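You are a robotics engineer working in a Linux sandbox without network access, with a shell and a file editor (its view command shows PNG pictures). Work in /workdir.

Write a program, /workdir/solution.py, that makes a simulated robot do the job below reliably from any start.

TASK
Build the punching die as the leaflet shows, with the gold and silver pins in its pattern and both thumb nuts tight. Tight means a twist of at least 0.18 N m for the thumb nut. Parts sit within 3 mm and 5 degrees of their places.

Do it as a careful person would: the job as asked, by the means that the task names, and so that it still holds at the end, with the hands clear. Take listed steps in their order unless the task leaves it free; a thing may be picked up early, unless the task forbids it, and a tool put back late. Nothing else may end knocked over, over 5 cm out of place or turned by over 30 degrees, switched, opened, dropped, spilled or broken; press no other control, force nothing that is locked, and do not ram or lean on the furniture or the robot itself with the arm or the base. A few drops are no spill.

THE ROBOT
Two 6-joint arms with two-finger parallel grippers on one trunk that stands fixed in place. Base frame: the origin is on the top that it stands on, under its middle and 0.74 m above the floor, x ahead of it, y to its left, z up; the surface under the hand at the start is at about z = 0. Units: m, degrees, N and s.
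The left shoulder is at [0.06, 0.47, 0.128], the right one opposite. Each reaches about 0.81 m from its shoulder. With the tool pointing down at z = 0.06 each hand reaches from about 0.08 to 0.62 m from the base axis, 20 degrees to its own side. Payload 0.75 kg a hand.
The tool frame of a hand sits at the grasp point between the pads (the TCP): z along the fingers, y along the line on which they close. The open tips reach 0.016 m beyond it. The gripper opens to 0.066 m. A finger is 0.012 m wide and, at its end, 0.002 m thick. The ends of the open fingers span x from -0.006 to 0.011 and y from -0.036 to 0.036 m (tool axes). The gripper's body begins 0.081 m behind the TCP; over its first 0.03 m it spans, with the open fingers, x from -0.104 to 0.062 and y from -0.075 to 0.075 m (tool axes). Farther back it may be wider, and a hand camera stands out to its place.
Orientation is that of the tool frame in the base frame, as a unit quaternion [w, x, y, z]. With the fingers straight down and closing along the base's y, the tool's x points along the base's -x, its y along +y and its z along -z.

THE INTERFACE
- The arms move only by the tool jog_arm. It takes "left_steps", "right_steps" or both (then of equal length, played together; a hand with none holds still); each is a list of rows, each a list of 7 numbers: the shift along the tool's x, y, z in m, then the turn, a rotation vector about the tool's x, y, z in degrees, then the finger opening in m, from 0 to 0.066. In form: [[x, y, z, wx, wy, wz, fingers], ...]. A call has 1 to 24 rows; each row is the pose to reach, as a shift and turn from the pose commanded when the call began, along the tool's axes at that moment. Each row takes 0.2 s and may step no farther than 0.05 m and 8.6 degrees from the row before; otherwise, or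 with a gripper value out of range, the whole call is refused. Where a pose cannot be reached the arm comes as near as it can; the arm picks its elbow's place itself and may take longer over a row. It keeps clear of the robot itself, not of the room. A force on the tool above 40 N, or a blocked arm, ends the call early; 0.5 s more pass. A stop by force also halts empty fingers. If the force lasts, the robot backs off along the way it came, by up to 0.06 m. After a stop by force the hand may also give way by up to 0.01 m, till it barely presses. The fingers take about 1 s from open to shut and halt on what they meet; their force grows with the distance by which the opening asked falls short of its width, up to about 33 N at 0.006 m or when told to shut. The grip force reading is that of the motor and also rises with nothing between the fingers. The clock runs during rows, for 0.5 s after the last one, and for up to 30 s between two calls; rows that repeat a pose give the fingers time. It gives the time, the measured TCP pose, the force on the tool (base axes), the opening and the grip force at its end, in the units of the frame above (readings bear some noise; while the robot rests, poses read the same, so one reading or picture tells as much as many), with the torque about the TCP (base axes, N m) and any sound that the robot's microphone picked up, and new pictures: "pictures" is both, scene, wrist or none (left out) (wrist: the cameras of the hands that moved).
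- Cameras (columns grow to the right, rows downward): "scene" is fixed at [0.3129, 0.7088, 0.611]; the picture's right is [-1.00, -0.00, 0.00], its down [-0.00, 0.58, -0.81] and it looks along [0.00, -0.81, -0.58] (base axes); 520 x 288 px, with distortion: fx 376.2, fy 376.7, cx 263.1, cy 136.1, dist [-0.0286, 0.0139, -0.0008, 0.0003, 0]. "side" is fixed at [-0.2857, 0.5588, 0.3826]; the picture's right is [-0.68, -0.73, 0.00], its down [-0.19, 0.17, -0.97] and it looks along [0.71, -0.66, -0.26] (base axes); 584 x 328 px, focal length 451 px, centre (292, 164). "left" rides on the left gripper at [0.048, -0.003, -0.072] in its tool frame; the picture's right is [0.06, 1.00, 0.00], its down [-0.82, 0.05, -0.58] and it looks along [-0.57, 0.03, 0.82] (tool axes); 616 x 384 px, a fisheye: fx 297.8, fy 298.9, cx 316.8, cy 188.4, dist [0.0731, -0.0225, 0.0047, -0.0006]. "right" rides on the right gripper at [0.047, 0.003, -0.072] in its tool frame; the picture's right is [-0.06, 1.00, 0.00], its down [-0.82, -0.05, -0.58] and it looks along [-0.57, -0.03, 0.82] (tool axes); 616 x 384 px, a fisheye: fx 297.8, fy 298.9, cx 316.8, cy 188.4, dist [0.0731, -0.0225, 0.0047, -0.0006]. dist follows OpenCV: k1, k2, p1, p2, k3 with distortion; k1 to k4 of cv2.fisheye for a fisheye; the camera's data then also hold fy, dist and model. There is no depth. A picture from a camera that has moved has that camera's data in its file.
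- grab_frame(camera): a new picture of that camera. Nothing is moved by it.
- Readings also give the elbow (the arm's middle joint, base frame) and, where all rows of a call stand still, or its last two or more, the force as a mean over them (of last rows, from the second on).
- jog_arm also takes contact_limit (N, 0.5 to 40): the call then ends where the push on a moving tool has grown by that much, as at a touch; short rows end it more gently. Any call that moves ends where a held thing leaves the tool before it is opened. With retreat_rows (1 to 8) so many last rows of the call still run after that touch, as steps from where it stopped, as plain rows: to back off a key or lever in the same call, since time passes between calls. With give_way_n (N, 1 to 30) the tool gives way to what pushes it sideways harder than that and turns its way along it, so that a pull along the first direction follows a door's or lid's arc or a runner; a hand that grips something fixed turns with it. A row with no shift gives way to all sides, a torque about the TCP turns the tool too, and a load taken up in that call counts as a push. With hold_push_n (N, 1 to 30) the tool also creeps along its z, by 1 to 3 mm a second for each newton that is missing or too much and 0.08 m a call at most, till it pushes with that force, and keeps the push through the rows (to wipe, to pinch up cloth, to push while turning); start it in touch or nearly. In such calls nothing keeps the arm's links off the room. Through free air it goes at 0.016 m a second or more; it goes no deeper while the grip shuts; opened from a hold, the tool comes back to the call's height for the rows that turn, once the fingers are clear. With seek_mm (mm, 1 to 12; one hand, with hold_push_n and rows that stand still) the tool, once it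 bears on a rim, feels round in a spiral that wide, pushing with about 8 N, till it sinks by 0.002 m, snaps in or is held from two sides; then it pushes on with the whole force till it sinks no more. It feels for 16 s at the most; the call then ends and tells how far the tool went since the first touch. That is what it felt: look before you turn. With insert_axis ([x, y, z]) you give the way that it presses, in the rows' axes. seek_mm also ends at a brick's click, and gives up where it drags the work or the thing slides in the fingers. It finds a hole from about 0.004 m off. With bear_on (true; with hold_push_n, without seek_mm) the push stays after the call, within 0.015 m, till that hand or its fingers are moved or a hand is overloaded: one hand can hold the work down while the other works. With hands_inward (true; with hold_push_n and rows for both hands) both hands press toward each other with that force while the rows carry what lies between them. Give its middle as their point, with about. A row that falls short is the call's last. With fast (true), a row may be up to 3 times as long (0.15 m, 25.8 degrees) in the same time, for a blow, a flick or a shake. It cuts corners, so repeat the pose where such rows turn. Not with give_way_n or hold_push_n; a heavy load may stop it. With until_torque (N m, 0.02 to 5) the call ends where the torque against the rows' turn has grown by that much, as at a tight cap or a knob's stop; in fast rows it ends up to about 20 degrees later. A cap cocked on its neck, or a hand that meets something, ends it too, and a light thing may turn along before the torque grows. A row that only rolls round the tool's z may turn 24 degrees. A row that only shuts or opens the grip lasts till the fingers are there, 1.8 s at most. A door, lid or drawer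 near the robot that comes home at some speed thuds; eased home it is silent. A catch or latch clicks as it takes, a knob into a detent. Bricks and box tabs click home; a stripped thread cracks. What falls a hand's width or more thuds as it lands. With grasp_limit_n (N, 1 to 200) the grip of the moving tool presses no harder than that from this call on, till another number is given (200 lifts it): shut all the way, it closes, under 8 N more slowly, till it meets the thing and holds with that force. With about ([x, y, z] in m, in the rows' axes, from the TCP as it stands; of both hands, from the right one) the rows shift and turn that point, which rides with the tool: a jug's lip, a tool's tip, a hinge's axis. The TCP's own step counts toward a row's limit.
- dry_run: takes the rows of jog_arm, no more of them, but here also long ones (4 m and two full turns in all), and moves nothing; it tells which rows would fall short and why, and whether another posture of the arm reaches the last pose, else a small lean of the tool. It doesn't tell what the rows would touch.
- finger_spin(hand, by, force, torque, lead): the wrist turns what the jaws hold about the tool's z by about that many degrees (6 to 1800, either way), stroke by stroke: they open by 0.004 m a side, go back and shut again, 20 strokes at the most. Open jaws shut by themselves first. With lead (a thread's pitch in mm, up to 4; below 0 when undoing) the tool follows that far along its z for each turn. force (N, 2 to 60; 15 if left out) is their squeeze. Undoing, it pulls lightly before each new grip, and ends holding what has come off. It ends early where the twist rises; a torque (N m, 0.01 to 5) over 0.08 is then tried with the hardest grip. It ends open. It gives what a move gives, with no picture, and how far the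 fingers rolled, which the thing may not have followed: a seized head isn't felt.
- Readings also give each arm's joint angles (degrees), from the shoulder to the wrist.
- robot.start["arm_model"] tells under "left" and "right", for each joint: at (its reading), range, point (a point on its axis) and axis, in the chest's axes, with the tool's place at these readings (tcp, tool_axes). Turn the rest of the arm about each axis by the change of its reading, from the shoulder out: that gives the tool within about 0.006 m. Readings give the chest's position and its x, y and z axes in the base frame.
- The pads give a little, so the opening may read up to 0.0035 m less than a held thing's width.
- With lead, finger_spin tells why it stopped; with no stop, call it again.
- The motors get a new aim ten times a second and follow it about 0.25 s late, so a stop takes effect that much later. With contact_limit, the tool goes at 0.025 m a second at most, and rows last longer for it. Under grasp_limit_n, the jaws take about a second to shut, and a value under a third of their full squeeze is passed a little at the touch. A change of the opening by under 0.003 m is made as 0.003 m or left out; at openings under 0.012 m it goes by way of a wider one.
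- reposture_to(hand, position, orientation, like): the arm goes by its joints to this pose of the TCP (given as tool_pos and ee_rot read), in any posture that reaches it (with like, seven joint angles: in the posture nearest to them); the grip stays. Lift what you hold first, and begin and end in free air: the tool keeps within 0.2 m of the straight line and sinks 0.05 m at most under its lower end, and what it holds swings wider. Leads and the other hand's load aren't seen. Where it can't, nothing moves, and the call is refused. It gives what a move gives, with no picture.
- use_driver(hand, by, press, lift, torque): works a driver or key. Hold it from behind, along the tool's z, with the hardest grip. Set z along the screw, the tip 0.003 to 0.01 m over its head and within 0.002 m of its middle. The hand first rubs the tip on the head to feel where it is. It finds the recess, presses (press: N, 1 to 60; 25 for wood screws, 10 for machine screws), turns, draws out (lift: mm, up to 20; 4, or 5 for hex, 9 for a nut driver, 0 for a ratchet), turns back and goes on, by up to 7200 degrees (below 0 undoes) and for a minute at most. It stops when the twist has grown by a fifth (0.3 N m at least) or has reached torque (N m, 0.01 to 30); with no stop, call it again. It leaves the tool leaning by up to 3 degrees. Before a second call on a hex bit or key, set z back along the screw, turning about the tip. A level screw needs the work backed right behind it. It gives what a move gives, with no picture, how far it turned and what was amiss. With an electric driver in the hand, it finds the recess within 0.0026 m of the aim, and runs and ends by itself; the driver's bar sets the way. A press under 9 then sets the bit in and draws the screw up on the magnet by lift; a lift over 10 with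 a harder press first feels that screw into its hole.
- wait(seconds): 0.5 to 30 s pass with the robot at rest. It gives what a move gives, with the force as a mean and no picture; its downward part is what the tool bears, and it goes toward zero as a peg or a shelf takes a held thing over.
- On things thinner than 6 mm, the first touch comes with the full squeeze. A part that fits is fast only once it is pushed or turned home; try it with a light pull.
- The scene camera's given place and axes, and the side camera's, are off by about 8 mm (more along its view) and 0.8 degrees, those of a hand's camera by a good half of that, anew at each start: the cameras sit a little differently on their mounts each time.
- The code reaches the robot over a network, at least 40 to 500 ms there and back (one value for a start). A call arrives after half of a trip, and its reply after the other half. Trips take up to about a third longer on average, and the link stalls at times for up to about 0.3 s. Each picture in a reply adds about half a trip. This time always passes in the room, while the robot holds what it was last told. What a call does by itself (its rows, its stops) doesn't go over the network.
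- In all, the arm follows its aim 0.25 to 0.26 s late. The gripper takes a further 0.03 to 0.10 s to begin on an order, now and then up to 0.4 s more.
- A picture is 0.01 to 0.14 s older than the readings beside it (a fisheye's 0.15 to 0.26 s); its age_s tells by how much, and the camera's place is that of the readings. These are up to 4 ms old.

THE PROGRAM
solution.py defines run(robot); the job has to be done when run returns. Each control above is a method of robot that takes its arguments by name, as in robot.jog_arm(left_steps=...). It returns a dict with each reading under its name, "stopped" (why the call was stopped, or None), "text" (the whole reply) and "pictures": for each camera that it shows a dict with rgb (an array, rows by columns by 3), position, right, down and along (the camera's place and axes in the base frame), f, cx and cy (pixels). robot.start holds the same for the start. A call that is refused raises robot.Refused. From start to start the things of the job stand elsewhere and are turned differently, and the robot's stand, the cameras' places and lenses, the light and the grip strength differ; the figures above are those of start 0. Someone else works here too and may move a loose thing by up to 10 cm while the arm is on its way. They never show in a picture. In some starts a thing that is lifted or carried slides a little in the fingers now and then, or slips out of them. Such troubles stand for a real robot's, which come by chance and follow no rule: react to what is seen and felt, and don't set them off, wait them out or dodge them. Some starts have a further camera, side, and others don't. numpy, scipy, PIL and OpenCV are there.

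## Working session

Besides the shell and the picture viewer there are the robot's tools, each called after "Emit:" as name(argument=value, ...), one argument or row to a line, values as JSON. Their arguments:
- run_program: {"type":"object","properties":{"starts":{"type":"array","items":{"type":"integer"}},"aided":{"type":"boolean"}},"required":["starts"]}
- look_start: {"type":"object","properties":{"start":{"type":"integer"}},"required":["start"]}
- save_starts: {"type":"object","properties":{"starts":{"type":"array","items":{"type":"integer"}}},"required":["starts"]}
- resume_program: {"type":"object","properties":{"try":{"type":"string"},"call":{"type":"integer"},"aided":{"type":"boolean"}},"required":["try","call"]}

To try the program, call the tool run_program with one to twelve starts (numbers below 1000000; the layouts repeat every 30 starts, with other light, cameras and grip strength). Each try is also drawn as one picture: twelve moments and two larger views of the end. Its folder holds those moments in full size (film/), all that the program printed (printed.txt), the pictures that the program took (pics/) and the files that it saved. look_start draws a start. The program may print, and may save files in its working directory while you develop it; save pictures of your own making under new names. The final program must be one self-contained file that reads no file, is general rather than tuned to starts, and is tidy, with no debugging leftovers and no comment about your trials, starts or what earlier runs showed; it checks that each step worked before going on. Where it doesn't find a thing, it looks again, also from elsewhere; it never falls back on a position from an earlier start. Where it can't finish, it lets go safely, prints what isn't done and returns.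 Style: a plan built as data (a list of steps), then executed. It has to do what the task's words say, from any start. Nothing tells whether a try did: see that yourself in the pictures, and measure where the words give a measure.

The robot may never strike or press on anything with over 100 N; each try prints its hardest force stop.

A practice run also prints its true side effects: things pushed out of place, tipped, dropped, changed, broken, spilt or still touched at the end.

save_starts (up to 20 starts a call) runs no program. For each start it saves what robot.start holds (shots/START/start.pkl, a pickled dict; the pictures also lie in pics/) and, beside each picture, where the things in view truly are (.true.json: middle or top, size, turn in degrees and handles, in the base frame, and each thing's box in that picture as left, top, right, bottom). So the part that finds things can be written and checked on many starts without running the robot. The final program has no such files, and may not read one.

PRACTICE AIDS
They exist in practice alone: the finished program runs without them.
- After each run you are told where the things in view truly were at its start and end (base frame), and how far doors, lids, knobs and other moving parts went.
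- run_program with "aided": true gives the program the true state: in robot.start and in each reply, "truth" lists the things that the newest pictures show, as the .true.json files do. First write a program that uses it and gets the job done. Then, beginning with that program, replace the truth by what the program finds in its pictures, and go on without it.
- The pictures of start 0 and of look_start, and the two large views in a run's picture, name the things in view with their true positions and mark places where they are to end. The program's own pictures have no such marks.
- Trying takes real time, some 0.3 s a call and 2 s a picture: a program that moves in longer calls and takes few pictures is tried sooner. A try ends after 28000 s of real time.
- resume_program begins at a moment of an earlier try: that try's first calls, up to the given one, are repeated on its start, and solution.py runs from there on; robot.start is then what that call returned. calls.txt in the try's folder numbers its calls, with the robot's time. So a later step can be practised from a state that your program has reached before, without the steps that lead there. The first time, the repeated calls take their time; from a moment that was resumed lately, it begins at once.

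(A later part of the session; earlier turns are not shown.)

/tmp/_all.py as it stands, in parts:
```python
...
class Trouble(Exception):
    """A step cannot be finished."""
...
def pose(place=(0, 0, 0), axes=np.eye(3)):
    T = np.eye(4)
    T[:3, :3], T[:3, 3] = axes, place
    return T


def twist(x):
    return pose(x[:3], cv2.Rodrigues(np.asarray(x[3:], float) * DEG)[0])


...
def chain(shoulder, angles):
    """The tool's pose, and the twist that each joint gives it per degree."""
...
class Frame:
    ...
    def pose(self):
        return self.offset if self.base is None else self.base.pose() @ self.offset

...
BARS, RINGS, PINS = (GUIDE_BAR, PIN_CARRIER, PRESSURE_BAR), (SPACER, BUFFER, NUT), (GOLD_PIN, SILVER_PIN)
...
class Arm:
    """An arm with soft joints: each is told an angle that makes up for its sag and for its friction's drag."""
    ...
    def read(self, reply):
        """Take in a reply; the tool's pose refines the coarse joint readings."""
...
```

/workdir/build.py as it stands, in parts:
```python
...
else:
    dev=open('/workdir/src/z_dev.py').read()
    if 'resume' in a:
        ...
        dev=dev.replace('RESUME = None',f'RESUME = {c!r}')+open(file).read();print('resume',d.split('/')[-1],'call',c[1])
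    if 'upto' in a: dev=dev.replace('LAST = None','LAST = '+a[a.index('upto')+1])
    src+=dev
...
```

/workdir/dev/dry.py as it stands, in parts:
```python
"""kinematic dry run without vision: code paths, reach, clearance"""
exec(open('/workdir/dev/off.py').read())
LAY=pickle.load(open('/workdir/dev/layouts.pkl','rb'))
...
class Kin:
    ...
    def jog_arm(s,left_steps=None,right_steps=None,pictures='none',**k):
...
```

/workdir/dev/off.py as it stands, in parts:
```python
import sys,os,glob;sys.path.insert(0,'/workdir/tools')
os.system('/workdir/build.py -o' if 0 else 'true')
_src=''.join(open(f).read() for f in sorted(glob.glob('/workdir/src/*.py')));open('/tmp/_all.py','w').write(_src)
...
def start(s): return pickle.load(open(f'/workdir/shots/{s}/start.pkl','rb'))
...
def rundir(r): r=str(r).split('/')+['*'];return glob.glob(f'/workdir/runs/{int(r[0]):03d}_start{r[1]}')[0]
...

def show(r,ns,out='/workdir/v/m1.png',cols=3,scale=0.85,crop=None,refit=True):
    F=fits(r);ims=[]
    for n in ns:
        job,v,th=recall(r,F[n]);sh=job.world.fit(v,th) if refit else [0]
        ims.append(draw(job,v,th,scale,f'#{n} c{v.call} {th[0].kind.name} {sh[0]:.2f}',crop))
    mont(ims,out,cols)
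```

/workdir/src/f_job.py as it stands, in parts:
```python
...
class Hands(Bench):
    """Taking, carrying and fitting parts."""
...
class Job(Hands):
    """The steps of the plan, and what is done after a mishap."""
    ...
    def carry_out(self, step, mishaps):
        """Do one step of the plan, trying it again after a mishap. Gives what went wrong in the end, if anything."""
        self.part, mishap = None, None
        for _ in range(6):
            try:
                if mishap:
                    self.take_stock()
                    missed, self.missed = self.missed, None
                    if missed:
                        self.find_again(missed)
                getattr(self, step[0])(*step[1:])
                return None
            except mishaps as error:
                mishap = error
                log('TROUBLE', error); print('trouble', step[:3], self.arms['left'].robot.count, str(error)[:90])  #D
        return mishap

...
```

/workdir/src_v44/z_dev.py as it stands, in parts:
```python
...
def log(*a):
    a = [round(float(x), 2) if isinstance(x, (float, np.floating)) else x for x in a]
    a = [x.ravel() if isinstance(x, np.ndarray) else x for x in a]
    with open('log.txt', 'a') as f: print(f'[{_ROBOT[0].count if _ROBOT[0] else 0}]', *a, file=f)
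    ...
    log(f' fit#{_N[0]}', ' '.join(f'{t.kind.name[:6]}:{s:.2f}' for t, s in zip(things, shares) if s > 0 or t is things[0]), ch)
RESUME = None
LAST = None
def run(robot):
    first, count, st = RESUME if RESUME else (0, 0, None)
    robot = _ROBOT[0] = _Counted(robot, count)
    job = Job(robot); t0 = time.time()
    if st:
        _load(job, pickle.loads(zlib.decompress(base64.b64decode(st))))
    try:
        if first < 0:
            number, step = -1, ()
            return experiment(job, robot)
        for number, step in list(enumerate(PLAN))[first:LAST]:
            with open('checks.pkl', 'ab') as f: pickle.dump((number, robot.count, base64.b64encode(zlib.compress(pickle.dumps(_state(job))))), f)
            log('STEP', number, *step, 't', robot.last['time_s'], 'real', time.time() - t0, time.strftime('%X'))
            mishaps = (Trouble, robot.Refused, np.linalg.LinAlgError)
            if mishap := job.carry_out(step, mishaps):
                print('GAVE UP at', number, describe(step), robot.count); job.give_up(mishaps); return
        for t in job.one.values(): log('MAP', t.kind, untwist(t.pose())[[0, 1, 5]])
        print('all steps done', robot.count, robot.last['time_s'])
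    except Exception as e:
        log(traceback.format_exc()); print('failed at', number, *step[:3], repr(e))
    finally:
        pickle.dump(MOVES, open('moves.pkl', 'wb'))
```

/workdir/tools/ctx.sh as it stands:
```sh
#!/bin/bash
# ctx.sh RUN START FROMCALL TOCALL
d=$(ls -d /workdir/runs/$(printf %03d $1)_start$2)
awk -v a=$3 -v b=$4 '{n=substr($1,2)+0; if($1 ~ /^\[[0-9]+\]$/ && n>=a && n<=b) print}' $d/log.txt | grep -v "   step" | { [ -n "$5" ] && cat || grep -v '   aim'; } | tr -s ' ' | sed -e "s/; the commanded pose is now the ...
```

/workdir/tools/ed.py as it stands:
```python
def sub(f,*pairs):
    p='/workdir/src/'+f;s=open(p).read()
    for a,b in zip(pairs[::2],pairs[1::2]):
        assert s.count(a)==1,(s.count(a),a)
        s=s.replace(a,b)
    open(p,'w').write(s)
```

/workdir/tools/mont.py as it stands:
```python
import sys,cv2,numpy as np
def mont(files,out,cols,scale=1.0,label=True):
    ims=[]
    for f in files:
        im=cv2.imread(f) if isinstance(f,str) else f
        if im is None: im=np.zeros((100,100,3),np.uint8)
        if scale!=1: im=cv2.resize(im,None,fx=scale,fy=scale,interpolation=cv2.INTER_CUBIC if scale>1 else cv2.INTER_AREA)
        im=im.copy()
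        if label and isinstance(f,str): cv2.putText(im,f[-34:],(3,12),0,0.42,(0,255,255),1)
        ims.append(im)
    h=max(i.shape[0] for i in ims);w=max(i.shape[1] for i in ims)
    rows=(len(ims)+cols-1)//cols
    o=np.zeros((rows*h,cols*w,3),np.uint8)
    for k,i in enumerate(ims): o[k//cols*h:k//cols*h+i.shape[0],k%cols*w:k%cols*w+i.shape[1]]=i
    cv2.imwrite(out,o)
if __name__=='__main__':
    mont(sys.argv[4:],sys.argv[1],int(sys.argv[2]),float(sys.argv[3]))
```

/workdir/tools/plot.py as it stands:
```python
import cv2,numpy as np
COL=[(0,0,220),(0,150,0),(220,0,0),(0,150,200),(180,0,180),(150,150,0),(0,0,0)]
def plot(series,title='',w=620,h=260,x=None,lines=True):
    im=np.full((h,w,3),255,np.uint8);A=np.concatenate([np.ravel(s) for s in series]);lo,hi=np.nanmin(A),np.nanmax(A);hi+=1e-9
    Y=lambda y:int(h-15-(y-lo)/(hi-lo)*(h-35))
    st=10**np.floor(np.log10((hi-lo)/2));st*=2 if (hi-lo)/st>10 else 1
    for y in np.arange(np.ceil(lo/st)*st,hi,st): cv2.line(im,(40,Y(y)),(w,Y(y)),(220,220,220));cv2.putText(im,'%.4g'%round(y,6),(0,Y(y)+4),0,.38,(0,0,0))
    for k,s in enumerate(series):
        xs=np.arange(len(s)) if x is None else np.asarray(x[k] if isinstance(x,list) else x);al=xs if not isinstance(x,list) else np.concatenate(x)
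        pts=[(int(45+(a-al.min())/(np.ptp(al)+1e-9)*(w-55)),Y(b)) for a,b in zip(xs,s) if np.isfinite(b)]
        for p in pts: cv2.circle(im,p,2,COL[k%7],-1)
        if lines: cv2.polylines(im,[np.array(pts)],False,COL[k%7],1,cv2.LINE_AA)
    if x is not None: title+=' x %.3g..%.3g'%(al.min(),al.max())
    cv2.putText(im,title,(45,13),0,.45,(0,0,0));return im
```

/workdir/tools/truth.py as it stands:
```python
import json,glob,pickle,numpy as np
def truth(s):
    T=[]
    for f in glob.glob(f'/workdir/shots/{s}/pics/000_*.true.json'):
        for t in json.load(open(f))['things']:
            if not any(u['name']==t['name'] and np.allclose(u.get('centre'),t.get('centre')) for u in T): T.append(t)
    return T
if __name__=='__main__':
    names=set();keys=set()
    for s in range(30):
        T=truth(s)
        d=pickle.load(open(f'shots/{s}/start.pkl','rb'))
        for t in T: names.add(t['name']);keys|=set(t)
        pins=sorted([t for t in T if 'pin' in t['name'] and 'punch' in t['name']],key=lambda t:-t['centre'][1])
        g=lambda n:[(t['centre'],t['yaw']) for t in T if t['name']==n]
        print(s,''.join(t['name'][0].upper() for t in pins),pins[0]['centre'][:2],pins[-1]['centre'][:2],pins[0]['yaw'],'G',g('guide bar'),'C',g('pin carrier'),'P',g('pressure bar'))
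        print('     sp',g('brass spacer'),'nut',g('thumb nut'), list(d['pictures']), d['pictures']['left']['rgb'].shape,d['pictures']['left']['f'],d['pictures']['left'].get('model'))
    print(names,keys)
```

```bash
cd /workdir && python3 - <<'EOF'
import sys;sys.path.insert(0,'/workdir/tools')
from ed import sub
sub('z_dev.py','RESUME = None\n','''STRESS = False
def _stress(job, robot):
    """practice only: let go of parts at moments like those of real slips"""
    rng = np.random.default_rng(int(abs(robot.start['left_tool_pos'][0] * 1e4 + robot.start['pictures']['left']['f'] * 100)))
    plan = {}; dropped = {}
    real_pick, real_jog = Hands.pick, Arm.jog
    def pick(self, arm, part):
        plan.clear()
        if dropped.get(id(part), 0) < 1 and rng.random() < (0.15 if part.kind in PINS else 0.5):
            plan.update(part=part, mode='down' if part.kind in PINS else rng.choice(['lift', 'rise', 'rise'] + ['down'] * (part.kind in RINGS)))
        real_pick(self, arm, part)
    def jog(self, moves, pictures='none'):
        part, row = plan.get('part'), None
        if part is not None and part.base is self.hand and len(moves) > 3:
            T0 = chain(self.joints.shoulder, self.told)[0]
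            z = np.array([(T0 @ twist(m))[2, 3] - T0[2, 3] for m in moves]) + part.pose()[2, 3]; risen = z - part.home[1][2, 3]
            away = np.linalg.norm((part.pose() - part.home[1])[:2, 3]) > 30 or np.linalg.norm(moves[-1][:3]) > 110
            if plan['mode'] == 'lift': row = np.flatnonzero(risen > rng.uniform(15, 32))
            if plan['mode'] == 'rise' and risen[-1] != risen[0] and len(moves) > 8: row = np.flatnonzero(risen > rng.uniform(42, 85))
            if plan['mode'] == 'down' and away: row = np.flatnonzero((z < rng.uniform(50, 95)) & (np.arange(len(z)) > z.argmax()))
        if row is None or not len(row): return real_jog(self, moves, pictures)
        row = row[0]; moves = list(moves)[:row + 2]; moves += moves[-1:] * (len(moves) < 23)
        rows = [[*(m[:3] / 1000).tolist(), *m[3:].tolist(), float(part.kind.width + 6) / 1000 * (i >= row - 1)] for i, m in enumerate(moves)]
        self.read(self.robot.jog_arm(**{self.name + '_steps': rows}))
        log('DROP', part.kind, plan['mode'], z[row], part.pose()[:3, 3]); dropped[id(part)] = 1; plan.clear()
        self.told, self.in_step = self.joints.angles.copy(), False
        raise Trouble(f'practice drop of the {part.kind.name}')
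    Hands.pick, Arm.jog = pick, jog
RESUME = None
''','''    job = Job(robot); t0 = time.time()
''','''    job = Job(robot); t0 = time.time()
    if STRESS: _stress(job, robot)
''')
s=open('/workdir/build.py').read()
s=s.replace("    if 'upto' in a:","    if 'stress' in a: dev=dev.replace('STRESS = False','STRESS = True')\n    if 'upto' in a:")
open('/workdir/build.py','w').write(s)
sub('f_job.py',"log('TROUBLE', error); print('trouble', step[:3], self.arms['left'].robot.count, str(error)[:90])  #D","log('TROUBLE', error)  #D")
EOF
./build.py stress upto 27
```

```text
(no output)
```

Emit:
run_program(
  starts=[212,213,214,215,216,217,218,219],
)

```text
start 212: the program ran to its end; ended at 1519 s after 822 calls; force stops 0; side effects: none; picture: runs/040_start212/film.png
truly, at the start (base frame, m): guide bar middle [0.304, -0.231, 0.019], turned -5.0 degrees; pin carrier middle [0.295, -0.339, 0.016], turned -5.0 degrees; pressure bar middle [0.3, -0.286, 0.016], turned -5.0 degrees; long punch pin middle [0.442, 0.075, 0.032], turned -105.0 degrees; short punch pin middle [0.452, 0.109, 0.03], turned -105.0 degrees; long punch pin middle [0.433, 0.04, 0.032], turned -105.0 degrees; short punch pin middle [0.424, 0.005, 0.03], turned -105.0 degrees; short punch pin middle [0.396, -0.099, 0.03], turned -105.0 degrees; long punch pin middle [0.415, -0.03, 0.032], turned -105.0 degrees; short punch pin middle [0.387, -0.134, 0.03], turned -105.0 degrees; long punch pin middle [0.406, -0.065, 0.032], turned -105.0 degrees; brass spacer middle [0.193, 0.288, 0.021], turned -114.0 degrees; urethane buffer middle [0.248, 0.264, 0.02], turned -114.0 degrees; brass spacer middle [0.169, 0.233, 0.021], turned -114.0 degrees; urethane buffer middle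 [0.224, 0.209, 0.02], turned -114.0 degrees; thumb nut middle [0.303, 0.24, 0.017], turned 66.0 degrees
truly, at the end (base frame, m): guide bar middle [0.298, -0.025, 0.03], turned 90.0 degrees; pin carrier middle [0.297, -0.024, 0.061], turned 90.0 degrees; pressure bar middle [0.297, -0.026, 0.079], turned 90.0 degrees; long punch pin middle [0.298, 0.064, 0.05], turned -119.0 degrees; short punch pin middle [0.298, 0.039, 0.052], turned -135.0 degrees; long punch pin middle [0.298, 0.014, 0.05], turned -119.0 degrees; short punch pin middle [0.298, -0.012, 0.052], turned 15.0 degrees; long punch pin middle [0.298, -0.062, 0.05], turned -89.0 degrees; short punch pin middle [0.298, -0.088, 0.052], turned -74.0 degrees; long punch pin middle [0.297, -0.113, 0.05], turned -90.0 degrees; brass spacer middle [0.297, 0.097, 0.021], turned -121.0 degrees; urethane buffer middle [0.297, 0.097, 0.047], turned -134.0 degrees; brass spacer middle [0.296, -0.147, 0.021], turned -122.0 degrees; urethane buffer middle [0.297, -0.148, 0.047], turned -154.0 degrees; thumb nut middle [0.297, 0.097, 0.097], turned -101.0 degrees; thumb nut middle [0.297, -0.147, 0.096], turned -112.0 degrees
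all steps done 822 1518.2

start 213: the program ran to its end; ended at 865 s after 508 calls; force stops 0; side effects: none; picture: runs/040_start213/film.png
truly, at the start (base frame, m): guide bar middle [0.367, -0.282, 0.019], turned -15.0 degrees; pin carrier middle [0.339, -0.387, 0.016], turned -15.0 degrees; pressure bar middle [0.353, -0.335, 0.016], turned -15.0 degrees; long punch pin middle [0.453, 0.035, 0.032], turned -99.0 degrees; short punch pin middle [0.459, 0.071, 0.03], turned -99.0 degrees; long punch pin middle [0.447, -0.001, 0.032], turned -99.0 degrees; short punch pin middle [0.441, -0.036, 0.03], turned -99.0 degrees; short punch pin middle [0.424, -0.143, 0.03], turned -99.0 degrees; long punch pin middle [0.436, -0.072, 0.032], turned -99.0 degrees; short punch pin middle [0.419, -0.178, 0.03], turned -99.0 degrees; long punch pin middle [0.43, -0.107, 0.032], turned -99.0 degrees; brass spacer middle [0.254, 0.239, 0.021], turned -93.0 degrees; urethane buffer middle [0.314, 0.236, 0.02], turned -93.0 degrees; brass spacer middle [0.251, 0.179, 0.021], turned -93.0 degrees; urethane buffer middle [0.311, 0.176, 0.02], turned -93.0 degrees; thumb nut middle [0.374, 0.233, 0.017], turned 87.0 degrees
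truly, at the end (base frame, m): guide bar middle [0.297, -0.025, 0.03], turned 90.0 degrees; pin carrier middle [0.297, -0.026, 0.061], turned 90.0 degrees; pressure bar middle [0.353, -0.335, 0.016], turned -15.0 degrees; long punch pin middle [0.297, 0.063, 0.05], turned -104.0 degrees; short punch pin middle [0.456, 0.072, 0.03], turned -99.0 degrees; long punch pin middle [0.297, 0.012, 0.05], turned -103.0 degrees; short punch pin middle [0.44, -0.034, 0.03], turned -99.0 degrees; short punch pin middle [0.424, -0.141, 0.03], turned -99.0 degrees; long punch pin middle [0.435, -0.07, 0.032], turned -99.0 degrees; short punch pin middle [0.418, -0.177, 0.03], turned -99.0 degrees; long punch pin middle [0.159, -0.069, 0.005], turned 85.0 degrees; brass spacer middle [0.297, 0.097, 0.021], turned -104.0 degrees; urethane buffer middle [0.297, 0.097, 0.047], turned -97.0 degrees; brass spacer middle [0.297, -0.147, 0.021], turned -135.0 degrees; urethane buffer middle [0.297, -0.147, 0.047], turned -144.0 degrees; thumb nut middle [0.373, 0.234, 0.017], turned 87.0 degrees
GAVE UP at 18 mount gold pin right 502

start 214: the program ran to its end; ended at 627 s after 405 calls; force stops 0; side effects: die guide is still touched; picture: runs/040_start214/film.png
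truly, at the start (base frame, m): guide bar middle [0.342, -0.237, 0.019], turned -4.0 degrees; pin carrier middle [0.335, -0.345, 0.016], turned -4.0 degrees; pressure bar middle [0.338, -0.292, 0.016], turned -4.0 degrees; long punch pin middle [0.381, 0.054, 0.032], turned -81.0 degrees; short punch pin middle [0.375, 0.09, 0.03], turned -81.0 degrees; long punch pin middle [0.386, 0.019, 0.032], turned -81.0 degrees; short punch pin middle [0.392, -0.017, 0.03], turned -81.0 degrees; short punch pin middle [0.409, -0.123, 0.03], turned -81.0 degrees; long punch pin middle [0.397, -0.052, 0.032], turned -81.0 degrees; short punch pin middle [0.414, -0.159, 0.03], turned -81.0 degrees; long punch pin middle [0.403, -0.088, 0.032], turned -81.0 degrees; brass spacer middle [0.367, 0.226, 0.021], turned -74.0 degrees; urethane buffer middle [0.425, 0.242, 0.02], turned -74.0 degrees; brass spacer middle [0.383, 0.168, 0.021], turned -74.0 degrees; urethane buffer middle [0.441, 0.184, 0.02], turned -74.0 degrees; thumb nut middle [0.482, 0.258, 0.017], turned 106.0 degrees
truly, at the end (base frame, m): guide bar middle [0.203, -0.048, 0.019], turned 90.0 degrees; pin carrier middle [0.335, -0.345, 0.016], turned -4.0 degrees; pressure bar middle [0.338, -0.292, 0.016], turned -4.0 degrees; long punch pin middle [0.381, 0.054, 0.032], turned -81.0 degrees; short punch pin middle [0.375, 0.09, 0.03], turned -81.0 degrees; long punch pin middle [0.386, 0.019, 0.032], turned -81.0 degrees; short punch pin middle [0.392, -0.017, 0.03], turned -81.0 degrees; short punch pin middle [0.409, -0.123, 0.03], turned -81.0 degrees; long punch pin middle [0.397, -0.052, 0.032], turned -81.0 degrees; short punch pin middle [0.414, -0.159, 0.03], turned -81.0 degrees; long punch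 pin middle [0.403, -0.088, 0.032], turned -81.0 degrees; brass spacer middle [0.297, 0.097, 0.021], turned -92.0 degrees; urethane buffer middle [0.424, 0.243, 0.02], turned -75.0 degrees; brass spacer middle [0.297, -0.147, 0.021], turned -121.0 degrees; urethane buffer middle [0.439, 0.185, 0.02], turned -75.0 degrees; thumb nut middle [0.482, 0.259, 0.017], turned 105.0 degrees
GAVE UP at 12 mount guide bar right 399
The hands could not be cleared: the guide bar has slipped.

start 215: the program ran to its end; ended at 896 s after 496 calls; force stops 0; side effects: none; picture: runs/040_start215/film.png
truly, at the start (base frame, m): guide bar middle [0.296, -0.259, 0.019], turned -22.0 degrees; pin carrier middle [0.256, -0.36, 0.016], turned -22.0 degrees; pressure bar middle [0.275, -0.31, 0.016], turned -22.0 degrees; long punch pin middle [0.421, 0.059, 0.032], turned -73.0 degrees; short punch pin middle [0.411, 0.093, 0.03], turned -73.0 degrees; long punch pin middle [0.432, 0.024, 0.032], turned -73.0 degrees; short punch pin middle [0.442, -0.01, 0.03], turned -73.0 degrees; short punch pin middle [0.473, -0.113, 0.03], turned -73.0 degrees; long punch pin middle [0.452, -0.045, 0.032], turned -73.0 degrees; short punch pin middle [0.484, -0.148, 0.03], turned -73.0 degrees; long punch pin middle [0.463, -0.079, 0.032], turned -73.0 degrees; brass spacer middle [0.392, 0.264, 0.021], turned -110.0 degrees; urethane buffer middle [0.449, 0.243, 0.02], turned -110.0 degrees; brass spacer middle [0.372, 0.208, 0.021], turned -110.0 degrees; urethane buffer middle [0.428, 0.187, 0.02], turned -110.0 degrees; thumb nut middle [0.505, 0.223, 0.017], turned 70.0 degrees
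truly, at the end (base frame, m): guide bar middle [0.297, -0.025, 0.03], turned 90.0 degrees; pin carrier middle [0.297, -0.024, 0.061], turned 90.0 degrees; pressure bar middle [0.275, -0.31, 0.016], turned -22.0 degrees; long punch pin middle [0.297, 0.064, 0.05], turned -91.0 degrees; short punch pin middle [0.41, 0.095, 0.03], turned -73.0 degrees; long punch pin middle [0.297, 0.014, 0.05], turned -90.0 degrees; short punch pin middle [0.441, -0.009, 0.03], turned -73.0 degrees; short punch pin middle [0.473, -0.112, 0.03], turned -73.0 degrees; long punch pin middle [0.452, -0.043, 0.032], turned -73.0 degrees; short punch pin middle [0.483, -0.147, 0.03], turned -73.0 degrees; long punch pin middle [0.21, -0.114, 0.005], turned -87.0 degrees; brass spacer middle [0.297, 0.098, 0.021], turned -132.0 degrees; urethane buffer middle [0.297, 0.098, 0.047], turned -135.0 degrees; brass spacer middle [0.297, -0.147, 0.021], turned -157.0 degrees; urethane buffer middle [0.297, -0.147, 0.047], turned -154.0 degrees; thumb nut middle [0.505, 0.223, 0.017], turned 69.0 degrees
GAVE UP at 18 mount gold pin right 491

start 216: the program ran to its end; ended at 815 s after 422 calls; force stops 0; side effects: none; picture: runs/040_start216/film.png
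truly, at the start (base frame, m): guide bar middle [0.325, -0.217, 0.019], turned 7.0 degrees; pin carrier middle [0.337, -0.324, 0.016], turned 7.0 degrees; pressure bar middle [0.331, -0.271, 0.016], turned 7.0 degrees; long punch pin middle [0.418, 0.07, 0.032], turned -92.0 degrees; short punch pin middle [0.419, 0.106, 0.03], turned -92.0 degrees; long punch pin middle [0.417, 0.034, 0.032], turned -92.0 degrees; short punch pin middle [0.416, -0.002, 0.03], turned -92.0 degrees; short punch pin middle [0.413, -0.109, 0.03], turned -92.0 degrees; long punch pin middle [0.415, -0.038, 0.032], turned -92.0 degrees; short punch pin middle [0.412, -0.145, 0.03], turned -92.0 degrees; long punch pin middle [0.414, -0.074, 0.032], turned -92.0 degrees; brass spacer middle [0.374, 0.293, 0.021], turned -119.0 degrees; urethane buffer middle [0.427, 0.264, 0.02], turned -119.0 degrees; brass spacer middle [0.345, 0.24, 0.021], turned -119.0 degrees; urethane buffer middle [0.398, 0.211, 0.02], turned -119.0 degrees; thumb nut middle [0.479, 0.235, 0.017], turned 61.0 degrees
truly, at the end (base frame, m): guide bar middle [0.297, -0.025, 0.03], turned 90.0 degrees; pin carrier middle [0.337, -0.324, 0.016], turned 7.0 degrees; pressure bar middle [0.331, -0.271, 0.016], turned 7.0 degrees; long punch pin middle [0.418, 0.07, 0.032], turned -92.0 degrees; short punch pin middle [0.419, 0.106, 0.03], turned -92.0 degrees; long punch pin middle [0.417, 0.034, 0.032], turned -92.0 degrees; short punch pin middle [0.416, -0.002, 0.03], turned -92.0 degrees; short punch pin middle [0.413, -0.109, 0.03], turned -92.0 degrees; long punch pin middle [0.415, -0.038, 0.032], turned -92.0 degrees; short punch pin middle [0.412, -0.145, 0.03], turned -92.0 degrees; long punch pin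 middle [0.414, -0.074, 0.032], turned -92.0 degrees; brass spacer middle [0.298, 0.097, 0.021], turned -150.0 degrees; urethane buffer middle [0.297, 0.097, 0.047], turned -136.0 degrees; brass spacer middle [0.297, -0.147, 0.021], turned 133.0 degrees; urethane buffer middle [0.194, 0.007, 0.01], turned -106.0 degrees; thumb nut middle [0.479, 0.235, 0.017], turned 61.0 degrees
GAVE UP at 14 mount buffer right 416

start 217: the program ran to its end; ended at 1590 s after 952 calls; force stops 0; side effects: none; picture: runs/040_start217/film.png
truly, at the start (base frame, m): guide bar middle [0.357, -0.27, 0.019], turned -19.0 degrees; pin carrier middle [0.322, -0.372, 0.016], turned -19.0 degrees; pressure bar middle [0.339, -0.322, 0.016], turned -19.0 degrees; long punch pin middle [0.44, 0.039, 0.032], turned -90.0 degrees; short punch pin middle [0.44, 0.075, 0.03], turned -90.0 degrees; long punch pin middle [0.441, 0.003, 0.032], turned -90.0 degrees; short punch pin middle [0.441, -0.033, 0.03], turned -90.0 degrees; short punch pin middle [0.442, -0.141, 0.03], turned -90.0 degrees; long punch pin middle [0.441, -0.069, 0.032], turned -90.0 degrees; short punch pin middle [0.442, -0.177, 0.03], turned -90.0 degrees; long punch pin middle [0.442, -0.105, 0.032], turned -90.0 degrees; brass spacer middle [0.403, 0.21, 0.021], turned -92.0 degrees; urethane buffer middle [0.463, 0.207, 0.02], turned -92.0 degrees; brass spacer middle [0.4, 0.15, 0.021], turned -92.0 degrees; urethane buffer middle [0.46, 0.147, 0.02], turned -92.0 degrees; thumb nut middle [0.523, 0.205, 0.017], turned 88.0 degrees
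truly, at the end (base frame, m): guide bar middle [0.297, -0.025, 0.03], turned 90.0 degrees; pin carrier middle [0.297, -0.025, 0.061], turned 90.0 degrees; pressure bar middle [0.297, -0.025, 0.079], turned 90.0 degrees; long punch pin middle [0.297, 0.064, 0.049], turned -135.0 degrees; short punch pin middle [0.297, 0.038, 0.051], turned -108.0 degrees; long punch pin middle [0.297, 0.013, 0.049], turned -105.0 degrees; short punch pin middle [0.297, -0.013, 0.051], turned -155.0 degrees; short punch pin middle [0.297, -0.038, 0.051], turned -61.0 degrees; long punch pin middle [0.297, -0.063, 0.049], turned -75.0 degrees; short punch pin middle [0.297, -0.089, 0.051], turned -75.0 degrees; long punch pin middle [0.297, -0.114, 0.049], turned -74.0 degrees; brass spacer middle [0.296, 0.098, 0.021], turned -132.0 degrees; urethane buffer middle [0.303, 0.083, 0.047], turned -63.0 degrees; brass spacer middle [0.297, -0.147, 0.021], turned -131.0 degrees; urethane buffer middle [0.297, -0.147, 0.047], turned -156.0 degrees; thumb nut middle [0.297, 0.097, 0.097], turned -72.0 degrees
all steps done 952 1590.2

start 218: the program ran to its end; ended at 1020 s after 475 calls; force stops 0; side effects: none; picture: runs/040_start218/film.png
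truly, at the start (base frame, m): guide bar middle [0.409, -0.243, 0.019], turned 10.0 degrees; pin carrier middle [0.429, -0.349, 0.016], turned 10.0 degrees; pressure bar middle [0.419, -0.297, 0.016], turned 10.0 degrees; long punch pin middle [0.424, 0.057, 0.032], turned -85.0 degrees; short punch pin middle [0.421, 0.093, 0.03], turned -85.0 degrees; long punch pin middle [0.427, 0.021, 0.032], turned -85.0 degrees; short punch pin middle [0.43, -0.015, 0.03], turned -85.0 degrees; short punch pin middle [0.438, -0.123, 0.03], turned -85.0 degrees; long punch pin middle [0.433, -0.051, 0.032], turned -85.0 degrees; short punch pin middle [0.441, -0.159, 0.03], turned -85.0 degrees; long punch pin middle [0.435, -0.087, 0.032], turned -85.0 degrees; brass spacer middle [0.394, 0.252, 0.021], turned -94.0 degrees; urethane buffer middle [0.454, 0.248, 0.02], turned -94.0 degrees; brass spacer middle [0.39, 0.192, 0.021], turned -94.0 degrees; urethane buffer middle [0.45, 0.188, 0.02], turned -94.0 degrees; thumb nut middle [0.514, 0.244, 0.017], turned 86.0 degrees
truly, at the end (base frame, m): guide bar middle [0.297, -0.025, 0.03], turned 90.0 degrees; pin carrier middle [0.298, -0.025, 0.061], turned 90.0 degrees; pressure bar middle [0.419, -0.297, 0.016], turned 10.0 degrees; long punch pin middle [0.298, 0.063, 0.05], turned -90.0 degrees; short punch pin middle [0.421, 0.093, 0.03], turned -85.0 degrees; long punch pin middle [0.298, 0.013, 0.05], turned -90.0 degrees; short punch pin middle [0.43, -0.014, 0.03], turned -85.0 degrees; short punch pin middle [0.44, -0.122, 0.03], turned -85.0 degrees; long punch pin middle [0.434, -0.05, 0.032], turned -85.0 degrees; short punch pin middle [0.443, -0.158, 0.03], turned -85.0 degrees; long punch pin middle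 [0.197, -0.127, 0.005], turned -66.0 degrees; brass spacer middle [0.297, 0.097, 0.021], turned -121.0 degrees; urethane buffer middle [0.297, 0.098, 0.047], turned -120.0 degrees; brass spacer middle [0.297, -0.147, 0.021], turned -119.0 degrees; urethane buffer middle [0.297, -0.147, 0.047], turned -117.0 degrees; thumb nut middle [0.513, 0.244, 0.017], turned 86.0 degrees
GAVE UP at 18 mount gold pin right 470

start 219: the program ran to its end; ended at 1258 s after 702 calls; force stops 0; side effects: none; picture: runs/040_start219/film.png
truly, at the start (base frame, m): guide bar middle [0.279, -0.278, 0.019], turned 13.0 degrees; pin carrier middle [0.303, -0.383, 0.016], turned 13.0 degrees; pressure bar middle [0.292, -0.331, 0.016], turned 13.0 degrees; long punch pin middle [0.376, 0.062, 0.032], turned -87.0 degrees; short punch pin middle [0.374, 0.097, 0.03], turned -87.0 degrees; long punch pin middle [0.378, 0.026, 0.032], turned -87.0 degrees; short punch pin middle [0.379, -0.01, 0.03], turned -87.0 degrees; short punch pin middle [0.385, -0.118, 0.03], turned -87.0 degrees; long punch pin middle [0.381, -0.046, 0.032], turned -87.0 degrees; short punch pin middle [0.387, -0.154, 0.03], turned -87.0 degrees; long punch pin middle [0.383, -0.082, 0.032], turned -87.0 degrees; brass spacer middle [0.22, 0.259, 0.021], turned -90.0 degrees; urethane buffer middle [0.28, 0.259, 0.02], turned -90.0 degrees; brass spacer middle [0.22, 0.199, 0.021], turned -90.0 degrees; urethane buffer middle [0.28, 0.199, 0.02], turned -90.0 degrees; thumb nut middle [0.34, 0.258, 0.017], turned 90.0 degrees
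truly, at the end (base frame, m): guide bar middle [0.297, -0.025, 0.03], turned 90.0 degrees; pin carrier middle [0.297, -0.024, 0.061], turned 90.0 degrees; pressure bar middle [0.292, -0.331, 0.016], turned 13.0 degrees; long punch pin middle [0.297, 0.064, 0.05], turned -102.0 degrees; short punch pin middle [0.372, 0.1, 0.03], turned -87.0 degrees; long punch pin middle [0.297, 0.013, 0.05], turned -105.0 degrees; short punch pin middle [0.378, -0.008, 0.03], turned -87.0 degrees; short punch pin middle [0.255, -0.037, 0.018], turned -96.0 degrees; long punch pin middle [0.297, -0.063, 0.05], turned -74.0 degrees; short punch pin middle [0.297, -0.088, 0.052], turned -81.0 degrees; long punch pin middle [0.297, -0.113, 0.05], turned -74.0 degrees; brass spacer middle [0.297, 0.098, 0.021], turned -93.0 degrees; urethane buffer middle [0.297, 0.098, 0.047], turned -104.0 degrees; brass spacer middle [0.297, -0.147, 0.021], turned -107.0 degrees; urethane buffer middle [0.297, -0.146, 0.047], turned -135.0 degrees; thumb nut middle [0.34, 0.258, 0.017], turned 90.0 degrees
GAVE UP at 21 mount silver pin right 697
```

```bash
cd /workdir; for d in runs/040_start*; do echo "== $d"; grep -h "DROP\|TROUBLE\|found again" $d/log.txt | grep -v "practice drop" | tr -s ' ' | cut -c1-100 | awk '{k=$0; sub(/^\[[0-9]+\] /,"",k); if(k!=p) print; p=k}' | head -24; done
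```

```text
== runs/040_start212
[106] DROP spacer rise 74.54 [168.92 235.3 91.6 ]
[614] DROP silver pin down 68.74 [229.96 -11.71 84.44]
[625] found again silver pin [248.9 -17.61 0. -0. 0. 0.27]
[684] DROP pressure bar lift 40.37 [ 302.11 -281.46 45.73]
[692] found again pressure bar [ 302.29 -284.89 12.01 0.11 -1.24 175.77]
[764] DROP thumb nut lift 49.7 [276.09 185.83 50.73]
== runs/040_start213
[117] DROP spacer down 90.42 [ 299.59 -146.26 88.31]
[177] DROP buffer rise 56.64 [313.34 237.48 71.1 ]
[217] DROP buffer rise 68.09 [310.27 178.3 88.75]
[288] DROP pin carrier rise 94.26 [ 343.24 -383.34 114.97]
[296] found again pin carrier [ 345.07 -383.05 11.4 -0.21 2.1 165.57]
[425] DROP gold pin down 69.65 [ 233.88 -113.79 84.24]
[433] found again gold pin [135.91 -73.64 -0. -0. 0. 0.04]
[438] TROUBLE the gold pin is not where it was
[453] found again gold pin [137.8 -74.74 -0. 0. -0. -0.02]
[456] TROUBLE the gold pin is not where it was
[471] found again gold pin [137.64 -75.01 -0. -0. -0. 0.1 ]
[474] TROUBLE the gold pin is not where it was
[480] found again gold pin [139.67 -87.25 0. -0. -0. 0.13]
[482] TROUBLE the gold pin is not where it was
[497] found again gold pin [137.88 -75.29 -0. -0. -0. 0.05]
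[502] TROUBLE the gold pin is not where it was
== runs/040_start214
[144] DROP guide bar rise 87.69 [ 352.95 -231.82 106.84]
[152] found again guide bar [ 377.47 -234.84 11.19 0.16 -2.29 176.08]
[270] TROUBLE the guide bar does not go in
[368] TROUBLE the guide bar has slipped
[375] TROUBLE the die is not where it was
[383] found again die [303.58 -24.1 0. 0. 0. 90.31]
[387] TROUBLE the die is not where it was
[395] found again die [303.67 -23.79 0. 0. 0. 90.3 ]
[399] TROUBLE the die is not where it was
== runs/040_start215
[95] DROP spacer rise 101.04 [371.73 211.5 111.91]
[249] DROP buffer rise 99.16 [427.74 193.07 107.28]
[422] DROP gold pin down 50.71 [ 232.91 -110.71 86.63]
[430] found again gold pin [ 182.48 -121.5 -0. -0. 0. 0.41]
[432] TROUBLE the gold pin is not where it was
[447] found again gold pin [ 182.24 -115.46 0. 0. -0. 0.11]
[449] TROUBLE the gold pin is not where it was
[464] found again gold pin [ 181.85 -115.31 -0. -0. -0. 0.1 ]
[466] TROUBLE the gold pin is not where it was
[472] found again gold pin [ 190.03 -130.27 -0. 0. 0. -0.02]
[474] TROUBLE the gold pin is not where it was
[489] found again gold pin [ 181.93 -114.93 -0. -0. -0. -0.18]
[491] TROUBLE the gold pin is not where it was
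== runs/040_start216
[66] DROP spacer lift 46.01 [370.01 294.3 46.71]
[133] DROP spacer rise 66.41 [209.58 -0.76 85.78]
[144] found again spacer [210.85 -0.83 0. -0. 0. -0.01]
[238] DROP buffer rise 65.8 [423.57 266.91 84.39]
[304] DROP buffer rise 73.94 [213.39 5.79 94.06]
[328] found again buffer [299.37 112.98 18. -0. -0. -3.04]
[332] TROUBLE the left hand cannot get at the buffer
[350] found again buffer [290.12 124.49 0. -0. 0. 5.01]
[350] TROUBLE the right hand cannot get at the buffer
[371] found again buffer [299.24 113.71 18. -0. -0. -1.79]
[375] TROUBLE the buffer is not where it was
[392] found again buffer [298.34 123.23 0. -0. 0. 1.32]
[392] TROUBLE the right hand cannot get at the buffer
[410] found again buffer [297.21 111.72 18. -0. -0. 1.39]
[416] TROUBLE the buffer is not where it was
== runs/040_start217
[122] DROP spacer rise 60.76 [212. -3.36 79.88]
[130] found again spacer [214.07 -3.41 -0. -0. 0. 0.1 ]
[222] DROP buffer rise 86.29 [468.28 203.7 101.26]
[240] TROUBLE the buffer is not where it was
[246] found again buffer [473.13 186.91 10. -0. 0. -0.33]
[249] TROUBLE the buffer is not where it was
[255] found again buffer [473.56 186.48 10. -0. 0. -0.15]
[265] TROUBLE the buffer has slipped
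[380] DROP buffer down 65.38 [211.21 -0.6 71.72]
[390] found again buffer [218.56 -1.68 -0. 0. 0. -0.02]
[657] DROP silver pin down 56.16 [238.07 36.57 86.64]
[665] found again silver pin [241.69 36.48 0. -0. -0. 0.09]
[703] DROP silver pin down 68.17 [301.59 -15.49 68.46]
[717] found again silver pin [282.04 -15.33 18. -0. 0. 0.25]
[872] DROP thumb nut lift 32.63 [209.85 -1.99 29.87]
[882] found again thumb nut [211.8 -1.28 -0. -0. 0. 0.34]
[897] TROUBLE the right arm stopped early (stopped in row 7 (right hand): the held thing left the to
[905] found again thumb nut [234.7 -30.04 -0. 0. -0. -0.04]
[920] TROUBLE the thumb nut has slipped
== runs/040_start218
[94] DROP spacer rise 82.2 [386.07 193.48 100.85]
[232] DROP buffer down 82.32 [209.94 -1.11 91.79]
[242] found again buffer [138.63 7.59 -0. 0. 0. -0.21]
[246] TROUBLE a place is beyond the reach of the right arm
[308] DROP pin carrier lift 41.03 [ 430.48 -347.81 43.54]
[316] found again pin carrier [ 430.38 -350.98 10.38 2.78 0.48 10.64]
[419] DROP gold pin down 70.46 [ 229.69 -113.79 85.54]
[427] found again gold pin [ 170.55 -137.06 -0. 0. 0. -0.12]
[429] TROUBLE the gold pin is not where it was
[435] found again gold pin [ 178.58 -152.51 0. 0. -0. 0.46]
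[437] TROUBLE the gold pin is not where it was
[452] found again gold pin [ 170.95 -135.17 -0. 0. -0. -0.15]
[454] TROUBLE the gold pin is not where it was
[460] found again gold pin [ 178.5 -152.25 -0. 0. -0. 0.49]
[462] TROUBLE the gold pin is not where it was
[468] found again gold pin [ 178.97 -155.06 -0. 0. -0. 0.37]
[470] TROUBLE the gold pin is not where it was
== runs/040_start219
[63] DROP spacer lift 45.33 [222.55 255.14 49.24]
[101] DROP spacer lift 35.99 [222.36 196.26 38.49]
[173] DROP guide bar rise 74.26 [ 276.29 -280.61 93.56]
[181] found again guide bar [ 277.65 -281.11 11.91 0.89 -0.08 12.26]
[306] DROP pin carrier lift 41.83 [ 300.4 -385.1 48.93]
[314] found again pin carrier [ 298.72 -387.38 11.57 3.66 0.21 12.34]
[367] DROP gold pin down 56.4 [232.36 62.05 78.16]
[375] found again gold pin [233.44 59.47 0. -0. -0. -0.17]
[541] DROP silver pin down 67.68 [296.1 -39.64 65.48]
[573] TROUBLE the silver pin is nowhere to be seen
```

```bash
cd /workdir && W=150 tools/ctx.sh 40 217 222 345 | grep -v " dip \|choose" | head -90
```

```text
[222] DROP buffer rise 86.29 [468.28 203.7 101.26]
[222] TROUBLE practice drop of the buffer
[228] pick buffer
[230] fit#90 tray:0.82 buffer:0.45 buffer:0.72 thumb :0.83 thumb :0.91 prior 1.1 n 399
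[232] fit#91 tray:0.78 buffer:0.41 thumb :0.81 thumb :0.81 prior 0.6 n 282
[240] fit#92 tray:0.71 buffer:0.35 thumb :0.86 thumb :0.72 prior 0.7 n 286
[240] TROUBLE the buffer is not where it was
[246] fit#93 buffer:0.68 prior 0.4 n 121
[246] fit#94 buffer:0.58 prior 0.8 n 122
[246] fit#95 buffer:0.49 prior 1.8 n 68
[246] found again buffer [473.13 186.91 10. -0. 0. -0.33]
[246] pick buffer
[248] lean 96 0 0 0.48 [470.25 184.52 10. ] [-0. 0. 1.] 0.0
[248] lean 97 22 0 0.52 [463.1 187.6 18.29] [0.28 0.02 0.96] 16.05
[248] lean 98 22 45 0.52 [463.48 184.28 18.9 ] [0.24 0.24 0.94] 20.11
[248] lean 99 22 90 0.47 [467. 183.79 21.44] [-0.03 0.34 0.94] 19.96
[248] lean 100 22 135 0.51 [472.48 183.43 18.21] [-0.3 0.28 0.91] 24.16
[248] lean 101 22 180 0.41 [472.76 186.3 17.92] [-0.29 0.11 0.95] 17.86
[248] lean 102 22 225 0.46 [473.29 189.3 14.6 ] [-0.26 -0.14 0.96] 17.14
[248] lean 103 22 270 0.5 [473.94 186.46 9.58] [-0.15 -0.09 0.99] 9.93
[248] lean 104 22 315 0.48 [463.25 186.31 18.32] [0.26 0.1 0.96] 16.07
[249] fit#105 buffer:0.45 prior 0.2 n 118
[249] fit#106 buffer:0.44 prior 0.1 n 118
[249] TROUBLE the buffer is not where it was
[255] fit#107 buffer:0.71 prior 0.2 n 120
[255] fit#108 buffer:0.59 prior 0.7 n 121
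[255] fit#109 buffer:0.64 prior 0.4 n 55
[255] found again buffer [473.56 186.48 10. -0. 0. -0.15]
[255] pick buffer
[257] fit#110 buffer:0.53 prior 2.0 n 117
[259] fit#111 buffer:0.46 prior 1.3 n 119
[262] fit#112 buffer:0.42 prior 0.7 n 120
[262] fit#113 buffer:0.46 prior 0.5 n 120
[262] closed in [ 0.55 -0.03 1.43 0.05 -0.15 -0.06]
[263] grip 19.6
[265] fit#114 buffer:0.39 prior 1.1 n 119
[265] fit#115 buffer:0.44 prior 3.6 n 111
[265] TROUBLE the buffer has slipped
[269] thread buffer
[271] fit#116 die:0.85 guide :0.90 spacer:0.57 prior 1.3 n 343
[271] fit#117 buffer:0.55 prior 3.4 n 111
[271] held [-3. 0.41 9.89] [-2.38 0.42 -0.95] w 19.6
[273] fit#118 die:0.85 guide :0.90 prior 1.3 n 235
[279] fit#119 buffer:0.63 prior 0.7 n 111
[279] held [-2.87 0.5 9.95] [0.13 0.09 0.06] w 19.6
[279] dipped 0 [ 2.25 -0.83 0.17]
[282] fit#120 die:0.80 guide :0.87 spacer:0.57 prior 0.8 n 379
[282] fit#121 buffer:0.51 prior 3.0 n 110
[282] held [-3.95 0.5 8.74] [-1.08 -0.01 -1.21] w 19.6
[284] fit#122 die:0.82 guide :0.92 prior 0.7 n 265
[291] fit#123 buffer:0.57 prior 0.6 n 109
[291] held [-3.86 0.47 8.73] [ 0.08 -0.03 -0.01] w 19.5
[291] dipped 1 [ 4.94 -1.12 0.55]
[294] fit#124 die:0.79 guide :0.89 spacer:0.69 prior 0.5 n 365
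[294] fit#125 buffer:0.57 prior 0.8 n 109
[294] held [-3.58 0.49 8.42] [ 0.29 0.02 -0.31] w 19.5
[296] fit#126 die:0.85 guide :0.93 prior 0.9 n 245
[301] fit#127 buffer:0.52 prior 0.7 n 109
[301] held [-3.49 0.51 8.42] [0.09 0.02 0. ] w 19.5
[301] dipped 2 [6.53 0.03 0.42]
[304] fit#128 die:0.77 guide :0.89 spacer:0.56 prior 0.4 n 363
[304] fit#129 buffer:0.54 prior 1.0 n 109
[304] held [-3.36 0.51 8.12] [ 0.13 -0. -0.3 ] w 19.5
[306] fit#130 die:0.87 guide :0.95 prior 0.7 n 275
[316] fit#131 buffer:0.54 prior 1.2 n 109
[316] held [-3.4 0.53 7.87] [-0.04 0.01 -0.25] w 19.5
[316] dipped 3 [ 3.72 -1.91 1.26]
[319] fit#132 die:0.77 guide :0.90 spacer:0.69 prior 0.6 n 344
[319] fit#133 buffer:0.54 prior 0.4 n 109
[319] held [-3.15 0.52 7.87] [ 0.25 -0.01 -0. ] w 19.5
[321] fit#134 die:0.88 guide :0.95 prior 1.1 n 252
[336] fit#135 buffer:0.59 prior 0.8 n 109
[336] held [-2.93 0.55 7.99] [0.22 0.03 0.11] w 19.5
[336] dipped 4 [ 4.49 -1.99 0.72]
[339] fit#136 die:0.78 guide :0.91 spacer:0.70 prior 0.6 n 356
[339] fit#137 buffer:0.51 prior 0.7 n 109
[339] held [-2.86 0.54 8.02] [ 0.07 -0. 0.03] w 19.5
[341] fit#138 die:0.89 guide :0.97 prior 0.8 n 267
```

```bash
cd /workdir && W=130 tools/ctx.sh 40 217 345 378 | grep -v " dip \|choose" | tail -9; cat > /tmp/a.py <<'EOF'
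exec(open('/workdir/dev/off.py').read())
def pic(r,c,txt=''):
    im=cv2.imread(rundir(r)+f'/v{c}.png');cv2.putText(im,f'{r} c{c}',(3,14),0,.5,(0,255,255),1);return cv2.resize(im,None,fx=.8,fy=.8,interpolation=cv2.INTER_AREA)
def near(r,c): return min((int(os.path.basename(f)[1:-4]) for f in glob.glob(rundir(r)+'/v*.png')),key=lambda x:abs(x-c))
L=[('40/217',232),('40/217',248),('40/217',265),('40/216',312),('40/213',433),('40/213',438),('40/215',430),('40/215',432),('40/219',549)]
mont([pic(r,near(r,c)) for r,c in L],'/workdir/v/m1.png',3)
EOF
python3 /tmp/a.py
```

```text
[370] fit#144 die:0.85 guide :0.77 buffer:0.52 prior 1.4 n 381
[370] mounted 0.52 [-0.1 -0.01 1.62 -0. -0. 0. ]
[370] STEP 14 mount buffer right die -121.9 92 37 t 633.5 real 1009.44 12:19:14
[370] pick buffer
[372] fit#145 tray:0.97 buffer:0.77 thumb :0.90 thumb :0.87 prior 0.7 n 304
[374] fit#146 tray:0.96 buffer:0.84 thumb :0.91 thumb :0.89 prior 0.7 n 282
[376] fit#147 tray:0.94 buffer:0.79 thumb :0.87 thumb :0.90 prior 0.8 n 261
[376] closed in [-0.24 -0.19 0.26 -0.13 -0.11 -0.18]
[377] grip 19.7
```

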